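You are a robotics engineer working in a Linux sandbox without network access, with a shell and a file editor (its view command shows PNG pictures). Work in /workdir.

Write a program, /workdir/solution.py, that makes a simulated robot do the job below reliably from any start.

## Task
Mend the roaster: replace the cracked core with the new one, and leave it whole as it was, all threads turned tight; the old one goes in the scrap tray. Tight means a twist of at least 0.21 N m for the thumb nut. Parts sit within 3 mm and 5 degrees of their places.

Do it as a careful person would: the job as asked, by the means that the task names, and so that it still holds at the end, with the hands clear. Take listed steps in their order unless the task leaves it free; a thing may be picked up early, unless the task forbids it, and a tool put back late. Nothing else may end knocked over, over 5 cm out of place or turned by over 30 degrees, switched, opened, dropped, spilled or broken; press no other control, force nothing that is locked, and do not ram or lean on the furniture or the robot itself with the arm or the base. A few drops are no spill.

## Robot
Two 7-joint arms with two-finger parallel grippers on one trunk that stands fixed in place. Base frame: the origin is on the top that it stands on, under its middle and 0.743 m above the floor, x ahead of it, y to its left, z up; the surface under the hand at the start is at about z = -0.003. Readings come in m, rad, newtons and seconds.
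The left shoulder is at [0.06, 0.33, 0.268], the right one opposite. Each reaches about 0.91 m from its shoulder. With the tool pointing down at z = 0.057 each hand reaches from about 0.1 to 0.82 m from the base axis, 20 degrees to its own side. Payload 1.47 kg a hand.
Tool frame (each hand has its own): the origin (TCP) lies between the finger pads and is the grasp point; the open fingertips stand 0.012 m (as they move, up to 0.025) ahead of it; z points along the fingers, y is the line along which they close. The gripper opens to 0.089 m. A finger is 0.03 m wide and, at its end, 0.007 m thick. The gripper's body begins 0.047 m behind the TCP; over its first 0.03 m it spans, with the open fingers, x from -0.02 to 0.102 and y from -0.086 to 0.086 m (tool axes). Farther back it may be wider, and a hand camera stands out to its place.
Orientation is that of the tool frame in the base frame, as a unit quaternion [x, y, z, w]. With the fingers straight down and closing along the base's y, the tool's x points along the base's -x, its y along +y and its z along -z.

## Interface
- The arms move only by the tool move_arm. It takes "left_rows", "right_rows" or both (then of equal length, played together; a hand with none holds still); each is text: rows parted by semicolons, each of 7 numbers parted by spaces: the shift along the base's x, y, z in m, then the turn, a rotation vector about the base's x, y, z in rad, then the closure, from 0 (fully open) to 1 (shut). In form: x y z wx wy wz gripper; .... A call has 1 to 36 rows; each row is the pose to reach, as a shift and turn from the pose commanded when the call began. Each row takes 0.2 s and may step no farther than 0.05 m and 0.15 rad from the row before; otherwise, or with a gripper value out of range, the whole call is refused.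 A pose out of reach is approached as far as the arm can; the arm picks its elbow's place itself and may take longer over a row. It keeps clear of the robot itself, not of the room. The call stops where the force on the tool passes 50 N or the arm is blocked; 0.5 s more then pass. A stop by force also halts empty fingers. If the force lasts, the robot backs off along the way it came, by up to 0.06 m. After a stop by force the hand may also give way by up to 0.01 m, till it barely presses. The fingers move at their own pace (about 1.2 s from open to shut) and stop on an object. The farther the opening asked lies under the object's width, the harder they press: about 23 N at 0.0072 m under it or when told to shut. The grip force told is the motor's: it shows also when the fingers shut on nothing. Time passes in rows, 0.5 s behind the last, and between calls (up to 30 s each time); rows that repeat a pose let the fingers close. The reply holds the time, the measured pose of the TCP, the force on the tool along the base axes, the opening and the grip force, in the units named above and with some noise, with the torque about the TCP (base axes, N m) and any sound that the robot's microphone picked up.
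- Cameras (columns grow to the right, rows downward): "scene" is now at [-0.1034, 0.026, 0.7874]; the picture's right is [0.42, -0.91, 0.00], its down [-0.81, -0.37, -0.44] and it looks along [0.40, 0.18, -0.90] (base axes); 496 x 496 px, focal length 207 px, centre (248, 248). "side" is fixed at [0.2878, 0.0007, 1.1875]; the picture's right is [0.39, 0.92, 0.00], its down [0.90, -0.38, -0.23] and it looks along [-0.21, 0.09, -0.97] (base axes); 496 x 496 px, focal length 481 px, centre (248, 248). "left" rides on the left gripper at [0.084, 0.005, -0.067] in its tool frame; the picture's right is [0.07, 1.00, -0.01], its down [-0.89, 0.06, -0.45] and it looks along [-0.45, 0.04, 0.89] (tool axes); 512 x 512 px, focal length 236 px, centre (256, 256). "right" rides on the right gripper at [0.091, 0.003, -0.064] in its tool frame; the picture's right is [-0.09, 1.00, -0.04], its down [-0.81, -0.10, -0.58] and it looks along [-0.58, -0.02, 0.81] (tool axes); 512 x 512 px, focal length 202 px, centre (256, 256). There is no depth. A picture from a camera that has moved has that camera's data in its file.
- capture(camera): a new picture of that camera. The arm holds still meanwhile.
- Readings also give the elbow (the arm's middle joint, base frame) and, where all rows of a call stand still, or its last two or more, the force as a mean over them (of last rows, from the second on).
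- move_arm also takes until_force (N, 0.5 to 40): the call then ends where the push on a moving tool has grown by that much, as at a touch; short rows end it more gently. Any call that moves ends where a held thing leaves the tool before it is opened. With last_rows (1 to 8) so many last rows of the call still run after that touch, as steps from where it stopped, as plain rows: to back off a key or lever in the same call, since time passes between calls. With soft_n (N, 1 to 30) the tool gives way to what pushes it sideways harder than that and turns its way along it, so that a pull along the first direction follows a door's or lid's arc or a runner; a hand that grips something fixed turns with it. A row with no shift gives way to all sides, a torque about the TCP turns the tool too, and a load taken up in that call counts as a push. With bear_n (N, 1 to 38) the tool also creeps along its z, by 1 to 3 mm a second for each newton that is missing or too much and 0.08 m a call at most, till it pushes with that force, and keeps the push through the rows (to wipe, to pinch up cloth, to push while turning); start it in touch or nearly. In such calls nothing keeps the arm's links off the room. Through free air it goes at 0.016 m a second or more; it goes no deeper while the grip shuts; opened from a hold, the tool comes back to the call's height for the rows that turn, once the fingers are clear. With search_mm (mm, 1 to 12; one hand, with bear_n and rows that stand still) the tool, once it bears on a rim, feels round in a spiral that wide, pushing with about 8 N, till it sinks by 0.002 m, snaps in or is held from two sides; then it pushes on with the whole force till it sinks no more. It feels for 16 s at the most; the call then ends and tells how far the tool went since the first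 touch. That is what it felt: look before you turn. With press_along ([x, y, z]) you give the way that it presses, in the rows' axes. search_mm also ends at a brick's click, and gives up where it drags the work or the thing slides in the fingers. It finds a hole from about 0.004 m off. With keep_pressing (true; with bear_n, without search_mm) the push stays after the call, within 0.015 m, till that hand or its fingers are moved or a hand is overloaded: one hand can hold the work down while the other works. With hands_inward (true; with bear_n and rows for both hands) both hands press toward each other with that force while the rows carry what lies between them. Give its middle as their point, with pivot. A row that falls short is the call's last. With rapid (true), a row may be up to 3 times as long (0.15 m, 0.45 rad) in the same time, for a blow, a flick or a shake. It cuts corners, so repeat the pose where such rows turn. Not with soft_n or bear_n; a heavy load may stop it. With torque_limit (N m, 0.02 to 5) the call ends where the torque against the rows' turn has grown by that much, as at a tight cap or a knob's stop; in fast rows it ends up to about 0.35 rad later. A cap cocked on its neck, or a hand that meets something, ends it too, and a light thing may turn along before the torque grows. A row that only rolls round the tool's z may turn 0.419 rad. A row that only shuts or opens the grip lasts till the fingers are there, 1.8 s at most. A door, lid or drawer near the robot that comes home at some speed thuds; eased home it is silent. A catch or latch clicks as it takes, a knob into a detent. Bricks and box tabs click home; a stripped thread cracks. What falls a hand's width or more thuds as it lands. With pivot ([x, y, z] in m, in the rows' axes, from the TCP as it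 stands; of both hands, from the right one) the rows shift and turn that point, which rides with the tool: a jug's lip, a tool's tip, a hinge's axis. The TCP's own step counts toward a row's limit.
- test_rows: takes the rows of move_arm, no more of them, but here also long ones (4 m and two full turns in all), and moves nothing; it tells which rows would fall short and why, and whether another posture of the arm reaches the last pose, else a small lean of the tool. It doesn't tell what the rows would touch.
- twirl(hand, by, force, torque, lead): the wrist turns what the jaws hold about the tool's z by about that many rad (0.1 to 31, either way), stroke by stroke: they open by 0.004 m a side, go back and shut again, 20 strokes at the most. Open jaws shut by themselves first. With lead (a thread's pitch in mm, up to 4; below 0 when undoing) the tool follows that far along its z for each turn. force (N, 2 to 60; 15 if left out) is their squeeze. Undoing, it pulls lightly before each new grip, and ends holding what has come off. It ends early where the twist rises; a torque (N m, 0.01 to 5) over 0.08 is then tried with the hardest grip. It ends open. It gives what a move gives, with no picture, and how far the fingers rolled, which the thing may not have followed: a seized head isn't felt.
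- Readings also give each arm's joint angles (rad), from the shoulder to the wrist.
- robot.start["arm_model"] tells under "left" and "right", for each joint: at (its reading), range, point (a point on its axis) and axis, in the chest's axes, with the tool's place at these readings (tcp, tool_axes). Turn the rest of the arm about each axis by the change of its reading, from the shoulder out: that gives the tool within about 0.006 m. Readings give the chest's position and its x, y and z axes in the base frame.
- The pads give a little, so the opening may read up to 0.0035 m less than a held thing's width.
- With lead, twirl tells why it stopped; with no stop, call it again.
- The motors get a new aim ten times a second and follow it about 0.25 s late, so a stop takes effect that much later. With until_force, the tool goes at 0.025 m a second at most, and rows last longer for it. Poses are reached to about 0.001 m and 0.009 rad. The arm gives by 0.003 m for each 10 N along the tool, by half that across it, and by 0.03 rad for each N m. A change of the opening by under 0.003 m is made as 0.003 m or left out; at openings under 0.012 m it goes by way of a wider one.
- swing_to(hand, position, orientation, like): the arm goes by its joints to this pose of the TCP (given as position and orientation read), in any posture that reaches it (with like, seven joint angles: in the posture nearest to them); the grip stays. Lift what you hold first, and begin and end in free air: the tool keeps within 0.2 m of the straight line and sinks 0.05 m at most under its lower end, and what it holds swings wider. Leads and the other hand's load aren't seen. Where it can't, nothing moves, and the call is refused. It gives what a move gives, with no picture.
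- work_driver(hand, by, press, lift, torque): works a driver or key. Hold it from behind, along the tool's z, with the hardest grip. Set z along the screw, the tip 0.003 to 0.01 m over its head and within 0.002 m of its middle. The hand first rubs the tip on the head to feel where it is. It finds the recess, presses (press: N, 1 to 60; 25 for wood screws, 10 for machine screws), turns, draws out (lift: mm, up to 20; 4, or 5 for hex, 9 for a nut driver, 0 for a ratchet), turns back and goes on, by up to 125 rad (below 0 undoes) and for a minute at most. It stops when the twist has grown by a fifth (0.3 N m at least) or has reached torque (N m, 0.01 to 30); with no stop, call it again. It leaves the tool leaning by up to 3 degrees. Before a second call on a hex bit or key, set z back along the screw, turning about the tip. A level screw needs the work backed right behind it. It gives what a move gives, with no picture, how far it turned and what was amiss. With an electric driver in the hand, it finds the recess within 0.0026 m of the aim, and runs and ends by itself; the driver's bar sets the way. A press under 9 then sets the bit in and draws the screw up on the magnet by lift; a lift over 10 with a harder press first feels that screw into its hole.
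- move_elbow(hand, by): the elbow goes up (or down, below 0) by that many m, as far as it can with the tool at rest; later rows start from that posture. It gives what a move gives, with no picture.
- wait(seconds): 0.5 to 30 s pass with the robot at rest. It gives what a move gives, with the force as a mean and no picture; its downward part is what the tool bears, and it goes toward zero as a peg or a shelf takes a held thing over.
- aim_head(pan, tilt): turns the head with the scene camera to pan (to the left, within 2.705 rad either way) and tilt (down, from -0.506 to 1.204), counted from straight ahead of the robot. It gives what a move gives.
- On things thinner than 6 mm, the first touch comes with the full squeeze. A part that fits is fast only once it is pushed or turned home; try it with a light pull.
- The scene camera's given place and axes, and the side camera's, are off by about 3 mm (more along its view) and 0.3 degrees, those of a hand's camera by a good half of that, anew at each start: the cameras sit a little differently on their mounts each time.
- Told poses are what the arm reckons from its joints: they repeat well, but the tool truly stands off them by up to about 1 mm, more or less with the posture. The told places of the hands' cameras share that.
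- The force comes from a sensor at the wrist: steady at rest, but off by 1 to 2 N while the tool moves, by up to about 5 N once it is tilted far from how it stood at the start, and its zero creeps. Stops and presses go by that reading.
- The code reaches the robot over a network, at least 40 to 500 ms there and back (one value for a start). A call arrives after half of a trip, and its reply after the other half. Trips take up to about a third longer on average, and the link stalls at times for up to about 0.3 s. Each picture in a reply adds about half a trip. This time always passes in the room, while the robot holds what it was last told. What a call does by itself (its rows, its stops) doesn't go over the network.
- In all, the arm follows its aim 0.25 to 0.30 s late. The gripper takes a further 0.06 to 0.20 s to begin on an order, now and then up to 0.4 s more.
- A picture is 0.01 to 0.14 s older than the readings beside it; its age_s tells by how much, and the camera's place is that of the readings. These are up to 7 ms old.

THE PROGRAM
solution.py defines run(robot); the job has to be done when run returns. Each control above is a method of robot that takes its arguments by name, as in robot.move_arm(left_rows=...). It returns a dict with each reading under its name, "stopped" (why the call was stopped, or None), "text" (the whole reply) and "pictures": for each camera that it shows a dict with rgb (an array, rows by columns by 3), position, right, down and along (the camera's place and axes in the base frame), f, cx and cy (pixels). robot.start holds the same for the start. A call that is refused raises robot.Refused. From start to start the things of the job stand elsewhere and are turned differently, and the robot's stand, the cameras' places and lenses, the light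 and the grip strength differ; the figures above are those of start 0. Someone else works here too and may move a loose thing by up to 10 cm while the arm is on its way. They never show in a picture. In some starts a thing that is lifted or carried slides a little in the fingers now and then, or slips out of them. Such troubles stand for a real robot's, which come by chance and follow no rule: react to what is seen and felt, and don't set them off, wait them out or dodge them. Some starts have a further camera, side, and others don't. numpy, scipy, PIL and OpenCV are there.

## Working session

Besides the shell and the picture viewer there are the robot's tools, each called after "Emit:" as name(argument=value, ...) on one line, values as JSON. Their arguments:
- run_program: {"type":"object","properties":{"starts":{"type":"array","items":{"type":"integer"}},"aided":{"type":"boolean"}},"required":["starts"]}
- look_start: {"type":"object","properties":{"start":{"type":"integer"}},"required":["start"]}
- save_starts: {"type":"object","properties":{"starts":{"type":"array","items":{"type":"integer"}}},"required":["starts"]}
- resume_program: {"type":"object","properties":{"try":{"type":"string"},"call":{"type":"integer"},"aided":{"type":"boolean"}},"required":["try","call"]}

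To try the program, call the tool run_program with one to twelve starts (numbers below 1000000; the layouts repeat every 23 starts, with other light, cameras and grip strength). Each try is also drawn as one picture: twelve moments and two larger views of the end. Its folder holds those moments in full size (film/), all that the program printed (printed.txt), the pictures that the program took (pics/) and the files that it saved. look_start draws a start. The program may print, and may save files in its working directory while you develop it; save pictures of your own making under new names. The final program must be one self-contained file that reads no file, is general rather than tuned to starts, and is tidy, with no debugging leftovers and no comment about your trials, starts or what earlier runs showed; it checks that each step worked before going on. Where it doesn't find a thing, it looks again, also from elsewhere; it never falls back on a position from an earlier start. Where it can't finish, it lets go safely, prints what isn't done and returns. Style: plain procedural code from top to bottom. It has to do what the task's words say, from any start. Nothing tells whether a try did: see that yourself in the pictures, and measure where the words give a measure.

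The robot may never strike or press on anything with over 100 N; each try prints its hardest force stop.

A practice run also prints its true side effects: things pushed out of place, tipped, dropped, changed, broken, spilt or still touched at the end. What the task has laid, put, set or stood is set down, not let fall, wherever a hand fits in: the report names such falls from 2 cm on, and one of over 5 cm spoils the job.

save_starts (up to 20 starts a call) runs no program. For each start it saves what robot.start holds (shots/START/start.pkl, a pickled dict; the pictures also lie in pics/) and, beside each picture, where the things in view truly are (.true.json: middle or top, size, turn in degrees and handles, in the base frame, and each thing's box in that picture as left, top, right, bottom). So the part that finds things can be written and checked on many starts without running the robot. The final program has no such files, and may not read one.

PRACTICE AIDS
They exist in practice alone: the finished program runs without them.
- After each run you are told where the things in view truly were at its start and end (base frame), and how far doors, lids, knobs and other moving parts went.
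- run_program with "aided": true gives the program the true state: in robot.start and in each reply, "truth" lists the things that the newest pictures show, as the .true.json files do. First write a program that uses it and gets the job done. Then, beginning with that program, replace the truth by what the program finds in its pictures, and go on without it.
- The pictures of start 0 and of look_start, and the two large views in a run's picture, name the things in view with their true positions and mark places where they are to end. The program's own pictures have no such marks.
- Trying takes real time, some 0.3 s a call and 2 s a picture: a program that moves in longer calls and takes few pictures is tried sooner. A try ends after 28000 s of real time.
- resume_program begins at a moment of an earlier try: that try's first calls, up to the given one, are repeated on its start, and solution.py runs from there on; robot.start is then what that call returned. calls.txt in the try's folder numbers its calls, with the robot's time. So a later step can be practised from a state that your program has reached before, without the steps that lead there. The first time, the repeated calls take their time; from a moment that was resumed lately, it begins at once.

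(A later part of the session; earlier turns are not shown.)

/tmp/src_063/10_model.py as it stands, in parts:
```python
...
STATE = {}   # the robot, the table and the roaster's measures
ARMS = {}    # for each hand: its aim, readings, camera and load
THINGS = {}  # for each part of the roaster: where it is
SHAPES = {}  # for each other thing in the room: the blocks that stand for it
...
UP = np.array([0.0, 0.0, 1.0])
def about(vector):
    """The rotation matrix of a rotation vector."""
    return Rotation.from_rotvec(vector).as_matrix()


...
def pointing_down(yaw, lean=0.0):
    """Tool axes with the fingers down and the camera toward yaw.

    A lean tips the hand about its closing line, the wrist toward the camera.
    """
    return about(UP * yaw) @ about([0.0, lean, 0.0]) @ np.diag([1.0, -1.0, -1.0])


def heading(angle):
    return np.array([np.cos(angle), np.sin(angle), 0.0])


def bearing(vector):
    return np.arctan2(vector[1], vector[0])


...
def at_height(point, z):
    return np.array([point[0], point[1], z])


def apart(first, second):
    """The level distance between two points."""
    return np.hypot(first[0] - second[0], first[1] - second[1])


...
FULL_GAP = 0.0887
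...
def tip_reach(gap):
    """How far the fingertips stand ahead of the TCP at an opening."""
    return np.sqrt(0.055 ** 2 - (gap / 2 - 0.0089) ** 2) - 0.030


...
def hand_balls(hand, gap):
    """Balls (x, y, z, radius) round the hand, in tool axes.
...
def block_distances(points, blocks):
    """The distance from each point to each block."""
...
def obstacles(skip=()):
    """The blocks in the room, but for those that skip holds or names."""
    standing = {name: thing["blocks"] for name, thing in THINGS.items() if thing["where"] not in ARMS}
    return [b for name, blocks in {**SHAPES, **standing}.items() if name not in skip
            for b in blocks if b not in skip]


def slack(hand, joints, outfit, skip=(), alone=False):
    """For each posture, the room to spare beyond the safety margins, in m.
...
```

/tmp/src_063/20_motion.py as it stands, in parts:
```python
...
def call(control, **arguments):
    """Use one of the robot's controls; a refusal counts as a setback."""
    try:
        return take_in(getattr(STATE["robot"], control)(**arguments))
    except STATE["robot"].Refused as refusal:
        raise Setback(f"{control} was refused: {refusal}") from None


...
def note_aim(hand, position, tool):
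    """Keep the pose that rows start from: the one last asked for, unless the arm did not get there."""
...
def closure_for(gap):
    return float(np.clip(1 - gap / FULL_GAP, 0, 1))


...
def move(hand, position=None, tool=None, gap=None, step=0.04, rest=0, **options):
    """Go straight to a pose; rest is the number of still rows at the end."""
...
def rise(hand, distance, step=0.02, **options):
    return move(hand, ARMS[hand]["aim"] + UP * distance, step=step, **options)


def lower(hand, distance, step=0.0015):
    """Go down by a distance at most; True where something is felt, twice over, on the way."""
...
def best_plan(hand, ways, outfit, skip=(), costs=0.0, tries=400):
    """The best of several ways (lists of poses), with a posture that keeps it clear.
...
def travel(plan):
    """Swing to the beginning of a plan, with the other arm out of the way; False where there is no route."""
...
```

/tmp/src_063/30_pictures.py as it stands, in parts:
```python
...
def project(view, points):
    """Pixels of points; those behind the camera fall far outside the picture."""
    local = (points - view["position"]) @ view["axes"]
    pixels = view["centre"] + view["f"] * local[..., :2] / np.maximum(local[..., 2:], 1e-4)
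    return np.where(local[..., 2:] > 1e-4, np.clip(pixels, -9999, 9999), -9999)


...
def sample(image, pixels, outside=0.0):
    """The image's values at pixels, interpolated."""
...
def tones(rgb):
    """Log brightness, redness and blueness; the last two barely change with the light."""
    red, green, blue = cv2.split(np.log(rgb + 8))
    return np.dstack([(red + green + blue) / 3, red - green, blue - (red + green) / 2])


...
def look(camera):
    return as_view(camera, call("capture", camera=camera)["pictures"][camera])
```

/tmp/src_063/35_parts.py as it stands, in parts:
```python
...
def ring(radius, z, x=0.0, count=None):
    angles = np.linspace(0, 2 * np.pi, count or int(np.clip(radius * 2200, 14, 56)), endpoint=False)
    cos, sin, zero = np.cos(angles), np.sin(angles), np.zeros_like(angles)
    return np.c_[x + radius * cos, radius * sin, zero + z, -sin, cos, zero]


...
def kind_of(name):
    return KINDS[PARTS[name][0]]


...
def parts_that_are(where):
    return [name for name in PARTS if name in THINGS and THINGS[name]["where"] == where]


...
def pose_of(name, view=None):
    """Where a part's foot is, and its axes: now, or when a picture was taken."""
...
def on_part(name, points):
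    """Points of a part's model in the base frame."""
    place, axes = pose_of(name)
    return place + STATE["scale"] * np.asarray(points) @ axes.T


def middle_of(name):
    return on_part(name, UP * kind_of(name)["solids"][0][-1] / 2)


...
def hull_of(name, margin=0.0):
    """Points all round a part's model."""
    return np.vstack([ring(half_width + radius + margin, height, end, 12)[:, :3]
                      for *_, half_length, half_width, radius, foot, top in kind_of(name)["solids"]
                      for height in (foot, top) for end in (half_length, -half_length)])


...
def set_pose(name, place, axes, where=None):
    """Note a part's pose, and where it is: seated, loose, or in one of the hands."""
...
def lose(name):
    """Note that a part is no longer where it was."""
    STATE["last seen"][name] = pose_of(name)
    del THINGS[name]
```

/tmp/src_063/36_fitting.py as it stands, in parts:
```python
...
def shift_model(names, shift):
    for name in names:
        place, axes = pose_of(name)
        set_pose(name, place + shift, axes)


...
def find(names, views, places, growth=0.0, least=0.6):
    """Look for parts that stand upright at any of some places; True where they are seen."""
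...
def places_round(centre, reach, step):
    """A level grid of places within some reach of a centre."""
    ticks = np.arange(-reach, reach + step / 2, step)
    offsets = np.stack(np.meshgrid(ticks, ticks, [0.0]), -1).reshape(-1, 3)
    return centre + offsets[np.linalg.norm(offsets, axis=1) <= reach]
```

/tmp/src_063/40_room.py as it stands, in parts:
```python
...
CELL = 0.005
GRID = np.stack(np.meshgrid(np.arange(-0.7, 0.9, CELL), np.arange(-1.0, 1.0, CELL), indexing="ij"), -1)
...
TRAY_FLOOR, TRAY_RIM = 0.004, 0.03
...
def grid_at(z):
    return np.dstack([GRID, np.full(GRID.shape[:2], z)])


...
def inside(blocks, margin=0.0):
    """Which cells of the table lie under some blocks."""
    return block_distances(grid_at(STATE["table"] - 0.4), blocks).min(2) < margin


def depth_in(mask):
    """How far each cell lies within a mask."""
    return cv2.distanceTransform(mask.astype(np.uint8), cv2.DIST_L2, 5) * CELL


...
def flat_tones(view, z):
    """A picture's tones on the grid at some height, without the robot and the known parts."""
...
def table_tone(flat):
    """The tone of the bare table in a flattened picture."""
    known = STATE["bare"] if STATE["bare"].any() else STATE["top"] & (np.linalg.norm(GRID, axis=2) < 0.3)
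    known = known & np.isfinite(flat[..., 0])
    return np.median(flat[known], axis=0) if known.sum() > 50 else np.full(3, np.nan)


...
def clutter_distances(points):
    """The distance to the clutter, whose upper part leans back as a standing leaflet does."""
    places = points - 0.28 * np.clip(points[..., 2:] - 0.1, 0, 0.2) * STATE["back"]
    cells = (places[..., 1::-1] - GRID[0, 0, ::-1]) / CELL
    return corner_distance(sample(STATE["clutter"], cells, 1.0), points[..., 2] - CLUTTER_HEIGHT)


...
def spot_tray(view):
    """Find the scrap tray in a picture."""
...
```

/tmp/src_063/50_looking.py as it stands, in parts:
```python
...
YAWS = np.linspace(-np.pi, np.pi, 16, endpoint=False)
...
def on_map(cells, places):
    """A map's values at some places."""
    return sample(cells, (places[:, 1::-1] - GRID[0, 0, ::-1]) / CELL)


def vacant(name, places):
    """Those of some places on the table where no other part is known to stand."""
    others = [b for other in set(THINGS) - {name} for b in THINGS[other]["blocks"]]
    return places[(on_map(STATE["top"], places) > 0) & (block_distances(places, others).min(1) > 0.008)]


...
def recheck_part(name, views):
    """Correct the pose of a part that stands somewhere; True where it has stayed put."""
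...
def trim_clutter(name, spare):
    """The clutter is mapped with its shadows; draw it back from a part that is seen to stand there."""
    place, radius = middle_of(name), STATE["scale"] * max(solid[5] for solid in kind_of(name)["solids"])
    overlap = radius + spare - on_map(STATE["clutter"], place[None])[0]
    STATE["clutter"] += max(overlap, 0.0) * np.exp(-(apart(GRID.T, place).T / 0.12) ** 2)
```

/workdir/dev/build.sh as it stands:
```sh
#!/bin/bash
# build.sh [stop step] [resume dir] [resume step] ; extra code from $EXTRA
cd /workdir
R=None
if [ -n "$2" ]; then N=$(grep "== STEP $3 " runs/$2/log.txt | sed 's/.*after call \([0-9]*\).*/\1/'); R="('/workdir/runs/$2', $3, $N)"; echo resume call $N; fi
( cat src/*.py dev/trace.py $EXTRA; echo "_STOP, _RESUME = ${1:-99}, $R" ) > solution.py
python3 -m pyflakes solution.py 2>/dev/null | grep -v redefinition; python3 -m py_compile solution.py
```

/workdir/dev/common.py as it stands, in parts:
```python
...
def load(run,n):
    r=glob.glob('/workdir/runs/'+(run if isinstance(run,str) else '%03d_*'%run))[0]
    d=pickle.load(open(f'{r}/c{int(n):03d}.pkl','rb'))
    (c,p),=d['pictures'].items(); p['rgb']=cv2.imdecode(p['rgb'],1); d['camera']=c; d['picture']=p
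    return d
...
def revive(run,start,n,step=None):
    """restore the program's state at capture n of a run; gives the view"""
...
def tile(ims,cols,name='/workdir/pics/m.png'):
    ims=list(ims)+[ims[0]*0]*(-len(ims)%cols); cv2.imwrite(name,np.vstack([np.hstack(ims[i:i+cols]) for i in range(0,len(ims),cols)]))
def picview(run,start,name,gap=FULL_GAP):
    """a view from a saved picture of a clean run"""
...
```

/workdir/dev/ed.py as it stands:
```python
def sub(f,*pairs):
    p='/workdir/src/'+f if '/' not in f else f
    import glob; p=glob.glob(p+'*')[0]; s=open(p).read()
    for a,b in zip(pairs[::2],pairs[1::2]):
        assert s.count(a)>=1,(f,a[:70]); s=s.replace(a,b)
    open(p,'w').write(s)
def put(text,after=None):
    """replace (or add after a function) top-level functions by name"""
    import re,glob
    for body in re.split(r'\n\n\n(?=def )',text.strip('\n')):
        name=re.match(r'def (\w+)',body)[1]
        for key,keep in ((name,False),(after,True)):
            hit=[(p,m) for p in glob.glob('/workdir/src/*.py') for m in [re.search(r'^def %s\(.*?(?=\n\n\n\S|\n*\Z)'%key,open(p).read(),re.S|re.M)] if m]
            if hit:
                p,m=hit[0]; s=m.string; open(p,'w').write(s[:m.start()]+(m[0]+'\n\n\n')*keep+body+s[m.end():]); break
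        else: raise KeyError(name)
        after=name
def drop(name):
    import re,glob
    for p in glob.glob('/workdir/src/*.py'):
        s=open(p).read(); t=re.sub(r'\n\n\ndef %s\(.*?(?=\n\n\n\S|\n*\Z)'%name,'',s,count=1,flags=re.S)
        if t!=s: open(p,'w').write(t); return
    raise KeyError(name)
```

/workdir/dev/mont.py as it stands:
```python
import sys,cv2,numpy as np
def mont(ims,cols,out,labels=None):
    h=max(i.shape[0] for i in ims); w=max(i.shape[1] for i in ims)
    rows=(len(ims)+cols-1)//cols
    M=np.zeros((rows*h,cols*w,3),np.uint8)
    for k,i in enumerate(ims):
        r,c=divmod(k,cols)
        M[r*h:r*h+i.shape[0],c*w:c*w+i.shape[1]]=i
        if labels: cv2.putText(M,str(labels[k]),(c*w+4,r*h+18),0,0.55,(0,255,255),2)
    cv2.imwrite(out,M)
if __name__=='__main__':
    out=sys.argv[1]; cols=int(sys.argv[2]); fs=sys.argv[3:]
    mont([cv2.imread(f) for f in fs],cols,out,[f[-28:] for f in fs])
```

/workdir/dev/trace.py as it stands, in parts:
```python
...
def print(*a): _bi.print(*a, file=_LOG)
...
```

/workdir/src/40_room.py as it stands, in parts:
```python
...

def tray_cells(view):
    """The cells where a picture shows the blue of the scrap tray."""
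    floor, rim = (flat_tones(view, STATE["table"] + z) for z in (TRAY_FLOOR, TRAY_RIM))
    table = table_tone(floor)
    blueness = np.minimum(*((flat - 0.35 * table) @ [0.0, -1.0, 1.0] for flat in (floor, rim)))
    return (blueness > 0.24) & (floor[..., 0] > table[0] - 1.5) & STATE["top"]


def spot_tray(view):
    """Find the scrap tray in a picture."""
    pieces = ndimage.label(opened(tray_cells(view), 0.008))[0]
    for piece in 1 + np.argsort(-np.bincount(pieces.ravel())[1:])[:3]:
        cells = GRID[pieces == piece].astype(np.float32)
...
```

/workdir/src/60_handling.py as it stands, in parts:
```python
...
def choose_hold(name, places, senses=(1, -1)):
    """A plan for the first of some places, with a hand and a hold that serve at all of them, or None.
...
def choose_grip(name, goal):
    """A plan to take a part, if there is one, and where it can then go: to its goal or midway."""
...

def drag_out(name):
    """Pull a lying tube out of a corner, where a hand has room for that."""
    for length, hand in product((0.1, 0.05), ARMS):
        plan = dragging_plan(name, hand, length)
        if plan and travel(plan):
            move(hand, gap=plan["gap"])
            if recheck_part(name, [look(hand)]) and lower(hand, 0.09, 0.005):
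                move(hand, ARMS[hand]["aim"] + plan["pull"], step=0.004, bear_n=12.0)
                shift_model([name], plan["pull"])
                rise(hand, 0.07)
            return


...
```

View /workdir/pics/m.png

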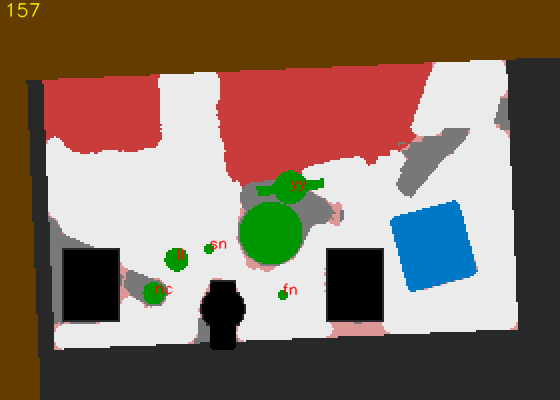

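```bash
cd /workdir && cat > dev/traystat.py <<'E'
exec(open('/workdir/dev/common.py').read())
out=[]
for r in sorted(glob.glob('/workdir/runs/05[89]_*')+glob.glob('/workdir/runs/06[235]_*')):
    run,start=int(r.split('/')[-1][:3]),int(r.split('start')[-1])
    S=pickle.load(open(r+'/step00.pkl','rb')); tray=S['STATE']['tray']; cand={}
    for f in sorted(glob.glob(r+'/c*.pkl')):
        d=pickle.load(open(f,'rb')); (c,p),=d['pictures'].items()
        if 'tray' not in d['SHAPES']: continue
        tray=at_height(d['SHAPES']['tray'][0],0)
        A=np.array([p[k] for k in('right','down','along')]).T; q=(tray-p['position'])@A; u=q[:2]/q[2]*p['f']
        if q[2]>.1 and abs(u[0])<190 and -200<u[1]<(20 if c!='scene' else 190) and apart(tray,p['position'])<.9*p['position'][2]: cand.setdefault(c,[]).append(int(f.split('/c')[-1][:-4]))
    for c,ns in cand.items():
        for n in ns[::max(1,len(ns)//4)][:5]:
            v=revive(run,start,n); flat=flat_tones(v,STATE['table']+.004); t=table_tone(flat)
            w=inside(SHAPES['tray'],-0.03); ok=np.isfinite(flat[...,0])
            if (w&ok).sum()<.5*w.sum() or np.isnan(t[0]): continue
            rest=STATE['top']&ok&~inside(SHAPES['tray'],0.02)
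            body=np.median(tones(v['smooth'])[-25:,170:340].reshape(-1,3),0) if c!='scene' else np.full(3,np.nan)
            out.append(dict(run=run,start=start,n=n,c=c,floor=np.nanmedian(flat[w],0),table=t,body=body,flat=np.float16(flat),rim=np.float16(flat_tones(v,STATE['table']+TRAY_RIM)),top=STATE['top'],tray=SHAPES['tray'],z=STATE['table']))
pickle.dump(out,open('/tmp/traystat.pkl','wb')); print(len(out))
E
time python3 dev/traystat.py; cat > /tmp/a.py <<'E'
import pickle,numpy as np
np.set_printoptions(precision=2,suppress=True,linewidth=200)
O=pickle.load(open('/tmp/traystat.pkl','rb')); k=np.array([0,-1,1])
for sel in ('hand','scene'):
    o=[x for x in O if (x['c']=='scene')==(sel=='scene')]
    F,T,B=(np.array([x[n] for x in o]) for n in ('floor','table','body'))
    print(sel,len(o),'table',np.percentile(T@k,[0,5,50,95,100]))
    for nm,val in (('f-.35t',(F-.35*T)@k),('f-.7t',(F-.7*T)@k),('f-t',(F-T)@k),('f-b',(F-B)@k),('b-t',(B-T)@k),('b-.35t',(B-.35*T)@k),('bright f-t',(F-T)[:,0])): print('  ',nm,np.nanpercentile(val,[0,1,5,50,95,99,100]))
    v=(F-.35*T)@k
    for i in np.argsort(v)[:8]: print('     ',o[i]['run'],o[i]['start'],o[i]['n'],o[i]['c'],v[i].round(2),F[i],T[i],B[i])
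E
python3 /tmp/a.py 2>/dev/null
```

```text
Traceback (most recent call last):
  File "/workdir/dev/traystat.py", line 14, in <module>
    v=revive(run,start,n); flat=flat_tones(v,STATE['table']+.004); t=table_tone(flat)
                                                                     ~~~~~~~~~~^^^^^^
  File "/workdir/src/40_room.py", line 95, in table_tone
    known = STATE["bare"] if STATE["bare"].any() else STATE["top"] & (np.linalg.norm(GRID, axis=2) < 0.3)
                             ~~~~~^^^^^^^^
KeyError: 'bare'

real	0m9.888s
user	0m4.611s
sys	0m0.670s
```

```bash
cd /workdir && sed -i "s/v=revive(run,start,n); flat=/v=revive(run,start,n); [STATE.setdefault(k,S['STATE'][k]) for k in ('bare','top')]; flat=/" dev/traystat.py && time python3 dev/traystat.py && python3 /tmp/a.py 2>/dev/null
```

```text
214
hand 197 table [-1.02 -0.79 -0.55 -0.35 -0.26]
   f-.35t [0.25 0.26 0.34 0.52 0.71 0.79 0.85]
   f-.7t [0.46 0.47 0.5  0.72 0.92 0.96 1.04]
   f-t [0.57 0.6  0.64 0.89 1.13 1.17 1.21]
   f-b [0.12 0.15 0.22 0.54 0.88 1.13 1.35]
   b-t [-0.34 -0.11  0.08  0.34  0.58  0.72  0.86]
   b-.35t [-0.8  -0.59 -0.27 -0.02  0.17  0.22  0.25]
   bright f-t [-1.03 -0.88 -0.8  -0.52 -0.29 -0.21 -0.21]
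      58 108 292 left 0.25 [ 4.36 -0.03  0.  ] [ 4.87  0.1  -0.52] [ 5.05  0.05 -0.15]
      58 108 514 left 0.25 [ 4.36 -0.03  0.  ] [ 4.9   0.11 -0.53] [ 5.09  0.04 -0.14]
      58 108 452 left 0.26 [ 4.32 -0.03  0.  ] [ 4.85  0.11 -0.53] [ 5.05  0.05 -0.15]
      58 113 1319 left 0.28 [ 4.19 -0.03  0.06] [ 4.68  0.26 -0.28] [ 5.3   0.01 -0.03]
      58 113 1317 left 0.31 [ 3.98 -0.04  0.07] [ 4.55  0.27 -0.29] [ 5.13  0.02 -0.05]
      59 115 704 left 0.32 [ 3.97 -0.    0.11] [ 4.72  0.24 -0.35] [ 4.94  0.22 -0.17]
      58 111 210 right 0.32 [ 4.1  -0.03  0.14] [ 4.94  0.18 -0.26] [5.3  0.01 0.03]
      58 111 585 right 0.33 [ 4.08 -0.04  0.14] [ 4.88  0.18 -0.25] [5.24 0.02 0.02]
scene 17 table [-1.15 -0.85 -0.55 -0.44 -0.43]
   f-.35t [0.44 0.44 0.45 0.54 0.66 0.71 0.72]
   f-.7t [0.62 0.63 0.65 0.74 0.91 0.95 0.96]
   f-t [0.75 0.76 0.82 0.89 1.11 1.27 1.31]
   f-b [nan nan nan nan nan nan nan]
   b-t [nan nan nan nan nan nan nan]
   b-.35t [nan nan nan nan nan nan nan]
   bright f-t [-0.67 -0.67 -0.66 -0.44 -0.21 -0.18 -0.17]
      58 112 8 scene 0.44 [ 4.32 -0.05  0.17] [ 4.76  0.31 -0.32] [nan nan nan]
      59 121 8 scene 0.45 [ 4.34 -0.07  0.11] [ 4.62  0.2  -0.58] [nan nan nan]
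      58 102 8 scene 0.45 [ 4.76 -0.08  0.16] [ 4.98  0.2  -0.4 ] [nan nan nan]
      59 108 7 scene 0.46 [ 4.6  -0.12  0.13] [ 4.95  0.08 -0.5 ] [nan nan nan]
      58 108 7 scene 0.46 [ 4.6  -0.12  0.13] [ 4.95  0.08 -0.5 ] [nan nan nan]
      59 115 7 scene 0.47 [ 4.38 -0.14  0.18] [ 4.88  0.07 -0.36] [nan nan nan]
      62 135 8 scene 0.51 [ 4.38 -0.09  0.24] [ 5.    0.22 -0.28] [nan nan nan]
      62 131 7 scene 0.51 [ 4.16 -0.15  0.19] [ 4.62  0.11 -0.4 ] [nan nan nan]
real	0m31.625s
user	0m19.642s
sys	0m2.378s
```

```bash
cd /workdir && cat > dev/traytest.py <<'E'
exec(open('/workdir/dev/common.py').read())
import warnings; warnings.simplefilter('ignore')
def old(view):
    floor, rim = (flat_tones(view, STATE["table"] + z) for z in (TRAY_FLOOR, TRAY_RIM))
    table = table_tone(floor)
    blueness = np.minimum(*((flat - 0.35 * table) @ [0.0, -1.0, 1.0] for flat in (floor, rim)))
    return (blueness > 0.24) & (floor[..., 0] > table[0] - 1.5) & STATE["top"]
def mk(th):
  def new(view):
    floor, rim = (flat_tones(view, STATE["table"] + z) for z in (TRAY_FLOOR, TRAY_RIM))
    table, bluer = table_tone(floor), [0.0, -1.0, 1.0]
    blueness, shade = np.minimum(floor @ bluer, rim @ bluer), table[0] - floor[..., 0]
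    blue = (blueness > 0.24 + 0.35 * table @ bluer) | (blueness > th + table @ bluer) & (shade > 0.3)
    return blue & (shade < 1.5) & STATE["top"]
  return new
FS={'old':old,'n50':mk(.5),'n45':mk(.45),'n55':mk(.55)}; res={k:[] for k in FS}
def test(v,tag,T):
    global tray_cells
    for k,f in FS.items():
        tray_cells=f; ok=spot_tray(v)
        res[k].append((tag,ok,apart(STATE['tray'],T[0]) if ok else np.nan,(sum(SHAPES['tray'][0][3:5])-sum(T[0][3:5])) if ok else np.nan))
for r in sorted(glob.glob('/workdir/runs/05[89]_*')+glob.glob('/workdir/runs/06[235]_*')):
    run,start=int(r.split('/')[-1][:3]),int(r.split('start')[-1]); S=pickle.load(open(r+'/step00.pkl','rb')); ns=[]
    for f in sorted(glob.glob(r+'/c*.pkl')):
        d=pickle.load(open(f,'rb')); (c,p),=d['pictures'].items()
        if 'base' in d['THINGS'] and (c=='scene' or d['ARMS'][c]['position'][2]>.26 and d['ARMS'][c]['gap']>.08): ns.append(int(f.split('/c')[-1][:-4]))
    for n in sorted(ns)[:16]:
        v=revive(run,start,n); [STATE.setdefault(k,S['STATE'][k]) for k in ('bare','top')]
        test(v,f'{run}:{start}:{n}',SHAPES.get('tray',S['SHAPES']['tray']))
revive(65,146,0,step=4); T=SHAPES['tray']
for n in ('888_right','890_right'): test(picview(64,146,n),'146 '+n,T)
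for k,R in res.items():
    e=np.array([r[2] for r in R]); s=np.array([r[3] for r in R])
    print(k,len(R),'found',sum(r[1] for r in R),'err',np.nanpercentile(e,[50,90,99]).round(3),'size',np.nanpercentile(s,[1,50,99]).round(3),'far',[(r[0],round(float(r[2]),2)) for r in R if r[2]>.035],[(r[0],r[1]) for r in R if '146' in r[0][:7]])
E
time python3 dev/traytest.py | cut -c1-900
```

```text
old 588 found 285 err [0.004 0.019 0.03 ] size [-0.032  0.     0.035] far [('62:127:223', 0.04)] [('65:146:5', False), ('65:146:7', False), ('65:146:8', True), ('146 888_right', False), ('146 890_right', False)]
n50 588 found 296 err [0.004 0.019 0.033] size [-0.032  0.     0.037] far [('58:104:189', 0.04), ('62:127:201', 0.04), ('146 890_right', 0.04)] [('65:146:5', False), ('65:146:7', False), ('65:146:8', True), ('146 888_right', False), ('146 890_right', True)]
n45 588 found 298 err [0.004 0.019 0.032] size [-0.032  0.001  0.037] far [('62:127:201', 0.04)] [('65:146:5', False), ('65:146:7', False), ('65:146:8', True), ('146 888_right', False), ('146 890_right', True)]
n55 588 found 294 err [0.004 0.019 0.03 ] size [-0.032  0.     0.037] far [] [('65:146:5', False), ('65:146:7', False), ('65:146:8', True), ('146 888_right', False), ('146 890_right', True)]
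real	1m16.962s
user	1m18.939s
sys	0m2.152s
```

```bash
cd /workdir && cat > /tmp/a.py <<'E'
exec(open('/workdir/dev/traytest.py').read().split("for r in sorted")[0])
revive(65,146,0,step=4); T=SHAPES['tray']; ims=[]
i,j=np.round((np.array(T[0][:2])-GRID[0,0])/CELL).astype(int); sl=np.s_[i-40:i+40,j-40:j+40]
for n in ('888_right','890_right'):
    v=picview(64,146,n); flat=flat_tones(v,STATE['table']+.004); t=table_tone(flat)
    b=np.nan_to_num((flat-t)@[0,-1,1]); sh=np.nan_to_num(t[0]-flat[...,0])
    w=inside(T,-.02); print(np.nanpercentile((t[0]-flat[...,0])[w],[10,50,75,90,99]),np.isnan(flat[w,0]).mean())
    for m in (sample(v['smooth'],project(v,grid_at(STATE['table'])))[...,::-1]*1.5,b*200,sh*100,old(v)*255,mk(.5)(v)*255):
        m=np.clip(m[sl],0,255).astype(np.uint8); m=m if m.ndim==3 else np.dstack([m]*3); ims.append(cv2.resize(m,(240,240),interpolation=cv2.INTER_NEAREST))
tile(ims,5)
E
python3 /tmp/a.py
```

```text
[0.5501 0.9738 1.2965 2.2358 2.5151] 0.0
[0.523  1.0422 1.4228 2.1876 2.471 ] 0.0
```

View /workdir/pics/m.png

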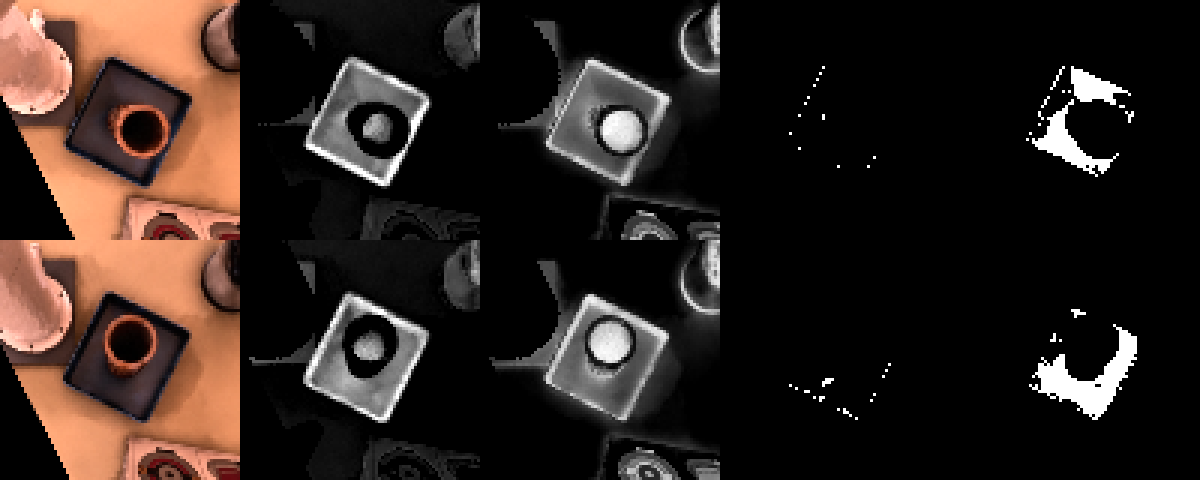

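```bash
cd /workdir && python3 - <<'E'
exec(open('dev/ed.py').read())
put('''
def tray_cells(view):
    """The cells where a picture shows the blue of the scrap tray.

    In a very warm light it looks grey, but still far bluer and darker than the table.
    """
    floor, rim = (flat_tones(view, STATE["table"] + z) for z in (TRAY_FLOOR, TRAY_RIM))
    table, bluer = table_tone(floor), [0.0, -1.0, 1.0]
    blueness, shade = np.minimum(floor @ bluer, rim @ bluer), table[0] - floor[..., 0]
    blue = (blueness > 0.35 * table @ bluer + 0.24) | (blueness > table @ bluer + 0.45) & (shade > 0.3)
    return blue & (shade < 1.5) & STATE["top"]
''')
E
cat > dev/yokemc.py <<'E'
exec(open('/workdir/dev/common.py').read())
rng=np.random.default_rng(int(sys.argv[1]))
def reach(points,tools_for,gap,skip):
    ways=[[(p-t[:,2]*tip_reach(gap)+UP*h,t) for h in (.07,0)] for k,p in enumerate(points) for t in tools_for(k)]
    return any(best_plan(h,ways,hand_balls(h,gap),skip,tries=max(300,3*len(ways))) for h in ARMS)
def evaluate():
    if choose_hold('yoke',['loose']): return 'plain'
    for s in (.005,.015,.025): trim_clutter('yoke',s)
    if choose_hold('yoke',['loose']): return 'plain'
    skip=['table','yoke']; yaw=bearing(pose_of('yoke')[1][:,0]); L=(0,.3,.6); out=[]
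    anyt=lambda k:[pointing_down(y,l) for y in YAWS for l in L]
    if reach(on_part('yoke',[[.07,0,.004],[-.07,0,.004]]),lambda k:[pointing_down(yaw+k*np.pi,l) for l in L],.044,skip): out.append('flip')
    A=np.radians([50,70,90,110,130,-50,-70,-90,-110,-130])
    if reach(on_part('yoke',[.0376*heading(a)+UP*.004 for a in A]),lambda k:[pointing_down(yaw+A[k]+s*np.pi/2,l) for l in L for s in (1,-1)],.028,skip): out.append('wall')
    if reach(on_part('yoke',ring(.013,.005,count=6)[:,:3]),anyt,0.0,skip): out.append('hook')
    if reach(on_part('yoke',[[.078,0,.012],[-.078,0,.012],[0,.037,.012],[0,-.037,.012]]),anyt,0.0,skip): out.append('press')
    return '+'.join(out) or 'none'
if __name__=='__main__':
    revive(65,157,0,step=3); THINGS['yoke']=pickle.load(open('/tmp/yoke157.pkl','rb')); print('157',evaluate(),flush=True)
    runs=sorted(glob.glob('/workdir/runs/06[23]_*')); t0=time.time(); from collections import Counter; C=Counter()
    while time.time()-t0<400:
        r=runs[rng.integers(len(runs))]; revive(int(r.split('/')[-1][:3]),int(r.split('start')[-1]),0,step=3); lose('yoke')
        while True:
            p=pose_of('base')[0]+heading(rng.uniform(0,6.3))*rng.uniform(.11,.25); set_pose('yoke',p,about(UP*rng.uniform(0,6.3)),'loose'); H=on_part('yoke',hull_of('yoke'))
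            if block_distances(H,obstacles(['table','yoke'])).min()>0 and on_map(STATE['clutter'],H).min()>-.015 and on_map(STATE['top'],H).min()>.5: break
        C[evaluate()]+=1
    print(C.most_common())
E
export OMP_NUM_THREADS=1 OPENBLAS_NUM_THREADS=1; python3 dev/yokemc.py 1 & python3 dev/yokemc.py 2; wait
```

```text
157 wall+hook+press
157 wall+hook+press
[('plain', 526), ('wall+hook+press', 40), ('flip+wall+hook+press', 9), ('hook+press', 3), ('flip+hook+press', 2)]
[('plain', 471), ('wall+hook+press', 41), ('flip+wall+hook+press', 15), ('hook+press', 3), ('none', 1)]
```

```bash
cd /workdir && python3 - <<'E'
exec(open('dev/ed.py').read())
put('''
def free_pulls(name, length):
    """The level shifts that best bring a lying part away from other things without brushing them."""
    pulls = length * np.array([heading(yaw) for yaw in YAWS])
    swept = on_part(name, hull_of(name)) + np.multiply.outer(np.linspace(0, 1, 6), pulls)[:, :, None]
    room = block_distances(swept, obstacles(("table", name))).min(3)
    room = np.minimum(room, clutter_distances(swept)).min(2)
    from_edge = on_map(depth_in(inside(SHAPES["table"], -0.3)), middle_of(name) + pulls)
    score = np.minimum(room[-1], from_edge - 0.1) + 4 * room.min(0)
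    return pulls[np.argsort(-score)[:2]]


def hooking_plan(name, hand, pull):
    """A plan that puts the shut fingers into a lying part's bore and draws it away."""
    spots = on_part(name, ring(kind_of(name)["bore"] - 0.02, 0.002, count=6)[:, :3])
    stages, ways, costs = (UP * 0.07, 0.0, pull, pull + UP * 0.07), [], []
    for spot, yaw, lean in product(spots, YAWS, (0.0, 0.3, 0.6)):
        tool = pointing_down(yaw, lean)
        position = spot + UP * 0.012 * np.sin(lean) - tip_reach(0.0) * tool[:, 2]
        ways.append([(position + stage, tool) for stage in stages])
        costs.append(lean * (0.02 - 0.01 * np.cos(yaw - bearing(pull))))
    return best_plan(hand, ways, hand_balls(hand, 0.0), ["table", name], costs, tries=900)


def hook_out(name):
    """Pull a flat part out of a corner by its bore, where a hand has room for that."""
    for pull, hand in product([*free_pulls(name, 0.1), *free_pulls(name, 0.06)], ARMS):
        plan = hooking_plan(name, hand, pull)
        if plan and travel(plan):
            if recheck_part(name, [look(hand)]):
                move(hand, gap=0.0)
                if lower(hand, 0.06, 0.004) or lower(hand, 0.01):
                    rise(hand, 0.001)
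                move(hand, ARMS[hand]["aim"] + pull, step=0.004, until_force=6.0)
                shift_model([name], pull)
                rise(hand, 0.07)
            return
''',after='drag_out')
sub('60','''            drag_out(name)
        if name''','''            drag_out(name)
        elif name in parts_that_are("loose") and "bore" in kind_of(name):
            hook_out(name)
        if name''')
E
cat > /tmp/a.py <<'E'
exec(open('/workdir/dev/common.py').read())
revive(65,157,0,step=3); THINGS['yoke']=pickle.load(open('/tmp/yoke157.pkl','rb'))
print(choose_grip('yoke','aside'))
for pull,hand in product([*free_pulls('yoke',.1),*free_pulls('yoke',.06)],ARMS):
    t=time.time(); p=hooking_plan('yoke',hand,pull)
    print(pull,hand,p and (round(p['room'],4),p['way'][1][0],round(bearing(p['way'][1][1][:,0]),2),round(np.arccos(-p['way'][1][1][2,2]),2), slack(hand,p['sweep'][0],hand_balls(hand,FULL_GAP),alone=True), slack(hand,p['sweep'][0],hand_balls(hand,.044),alone=True)),round(time.time()-t,1))
E
python3 /tmp/a.py; grep -n "STEP 3" runs/065_start157/log.txt; sed -n 186,200p runs/064_start157/calls.txt
```

```text
(None, None)
[ 0.  -0.1  0. ] left (np.float64(0.0158), array([ 0.3117, -0.1804,  0.022 ]), np.float64(-1.96), np.float64(0.3), array([-0.0025]), array([0.0077])) 0.2
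[ 0.  -0.1  0. ] right (np.float64(0.0153), array([ 0.3023, -0.1715,  0.0221]), np.float64(-1.57), np.float64(0.6), array([0.0034]), array([0.0152])) 0.2
[ 0.0383 -0.0924  0.    ] left (np.float64(0.002), array([ 0.2918, -0.1829,  0.022 ]), np.float64(-1.96), np.float64(0.3), array([-0.0144]), array([-0.0026])) 0.2
[ 0.0383 -0.0924  0.    ] right (np.float64(0.002), array([ 0.2918, -0.1829,  0.022 ]), np.float64(-1.96), np.float64(0.3), array([-0.0144]), array([-0.0026])) 0.2
[ 0.023  -0.0554  0.    ] left (np.float64(0.0085), array([ 0.3024, -0.1874,  0.022 ]), np.float64(-1.96), np.float64(0.3), array([-0.0042]), array([0.0064])) 0.2
[ 0.023  -0.0554  0.    ] right (np.float64(0.0078), array([ 0.3024, -0.1874,  0.022 ]), np.float64(-1.96), np.float64(0.3), array([-0.0042]), array([0.0064])) 0.2
[ 0.   -0.06  0.  ] left (np.float64(0.0197), array([ 0.2945, -0.1834,  0.022 ]), np.float64(-1.57), np.float64(0.3), array([0.0097]), array([0.0156])) 0.1
[ 0.   -0.06  0.  ] right (np.float64(0.017), array([ 0.3052, -0.1879,  0.022 ]), np.float64(-1.57), np.float64(0.3), array([0.0034]), array([0.0208])) 0.1
222:== STEP 3 yoke aside after call 158 t 290.2 scale 0.9659 table -0.0067
186 339.3 s capture
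187 345.1 s swing_to
188 345.5 s capture
189 347.0 s move_arm
190 347.2 s capture
191 359.7 s swing_to
192 362.0 s swing_to
193 366.7 s swing_to
194 367.9 s swing_to
195 368.1 s capture
196 369.8 s move_arm
197 370.1 s capture
198 374.7 s swing_to
199 376.1 s swing_to
200 378.8 s swing_to
```

```bash
cd /workdir && python3 - <<'E'
exec(open('dev/ed.py').read())
put('''
def hook_out(name):
    """Pull a flat part out of a corner by its bore, where a hand has room for that."""
    before = pose_of(name)[0]
    for pull, hand in product([*free_pulls(name, 0.1), *free_pulls(name, 0.06)], ARMS):
        if plan := hooking_plan(name, hand, pull):
            move(hand, gap=0.0)
        if plan and travel(plan):
            if recheck_part(name, [look(hand)]):
                move(hand, ARMS[hand]["aim"] + at_height(pose_of(name)[0] - before, 0.0))
                if lower(hand, 0.055, 0.004) or lower(hand, 0.015):
                    rise(hand, 0.001)
                move(hand, ARMS[hand]["aim"] + pull, step=0.004, until_force=6.0)
                shift_model([name], pull)
                rise(hand, 0.07)
            return
''')
E
cat > /tmp/a.py <<'E'
exec(open('/workdir/dev/common.py').read())
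import os
revive(65,157,0,step=3); THINGS['yoke']=pickle.load(open('/tmp/yoke157.pkl','rb')); lose('yoke')
for n in ('lid','first nut','second nut'): print(n,pose_of(n)[0]); lose(n)
v=picview(64,157,'207_right'); w=picview(64,157,'220_left'); z=STATE['table']
for n,vv,c in (('lid',v,(.13,.05)),('second nut',v,(.1,.08)),('first nut',w,(.04,-.15))): print(n,find([n],[vv],vacant(n,places_round(np.array([*c,z]),.08,.003))),pose_of(n)[0])
os.makedirs('/workdir/runs/x157',exist_ok=True)
pickle.dump(dict(STATE={k:v for k,v in STATE.items() if k not in('robot','mapped')},ARMS=pickle.load(open('/workdir/runs/065_start157/step03.pkl','rb'))['ARMS'],THINGS=THINGS,SHAPES=SHAPES),open('/workdir/runs/x157/step03.pkl','wb'))
open('/workdir/runs/x157/log.txt','w').write('== STEP 3 yoke aside after call 168 \n')
E
python3 /tmp/a.py; cat > dev/x_sync.py <<'E'
_plain_work = work
def work():
    call("wait", seconds=0.5)
    for hand, arm in ARMS.items():
        note_aim(hand, arm["position"], arm["tool"]); arm["closure"] = closure_for(arm["gap"])
    return _plain_work()
E
EXTRA=dev/x_sync.py dev/build.sh 4 x157 3
```

```text
lid [ 0.1233  0.1155 -0.007 ]
first nut [ 0.0353 -0.1497 -0.0068]
second nut [ 0.1505  0.0347 -0.0068]
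lid True [ 0.1792  0.041  -0.0068]
second nut True [ 0.109   0.0957 -0.0068]
first nut True [ 0.0346 -0.1495 -0.0067]
resume call 168
```

Emit:
resume_program(try="064_start157", call=168)

```text
start 157: the program ran to its end; ended at 478 s after 86 calls; force stops 0; side effects: none; picture: runs/066_start157/film.png
truly, at the start (base frame, m): roaster base middle [0.185, -0.119, 0.081], turned -107.0 degrees; new core middle [0.039, 0.171, 0.053], turned -131.0 degrees; roaster jacket middle [0.19, -0.121, 0.1], turned -107.0 degrees; clamp yoke middle [0.19, -0.121, 0.153], turned -107.0 degrees; roaster lid middle [0.19, -0.121, 0.188], turned -107.0 degrees; thumb nut middle [0.21, -0.053, 0.166], turned -107.0 degrees; thumb nut middle [0.17, -0.188, 0.166], turned -107.0 degrees; scrap tray top [0.156, -0.528, -0.002], turned -75.0 degrees; leaflet middle [0.467, -0.215, 0.129], turned -78.0 degrees; wire basket middle [0.477, 0.273, 0.053], turned -88.0 degrees
truly, at the end (base frame, m): roaster base middle [0.185, -0.119, 0.081], turned -106.0 degrees; new core middle [0.039, 0.171, 0.053], turned -131.0 degrees; roaster jacket middle [0.19, -0.121, 0.1], turned -106.0 degrees; clamp yoke middle [0.375, 0.08, -0.001], turned 0.0 degrees; roaster lid middle [0.18, 0.041, 0.011], turned -61.0 degrees; thumb nut middle [0.035, -0.151, 0.001], turned 59.0 degrees; thumb nut middle [0.11, 0.095, 0.001], turned 75.0 degrees; cracked core middle [0.19, -0.121, 0.082], turned -106.0 degrees; scrap tray top [0.156, -0.528, -0.002], turned -75.0 degrees; wire basket middle [0.477, 0.273, 0.053], turned -88.0 degrees; leaflet middle [0.468, -0.215, 0.129], turned -79.0 degrees; scrap tray middle [0.156, -0.528, 0.008], turned -75.0 degrees
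```

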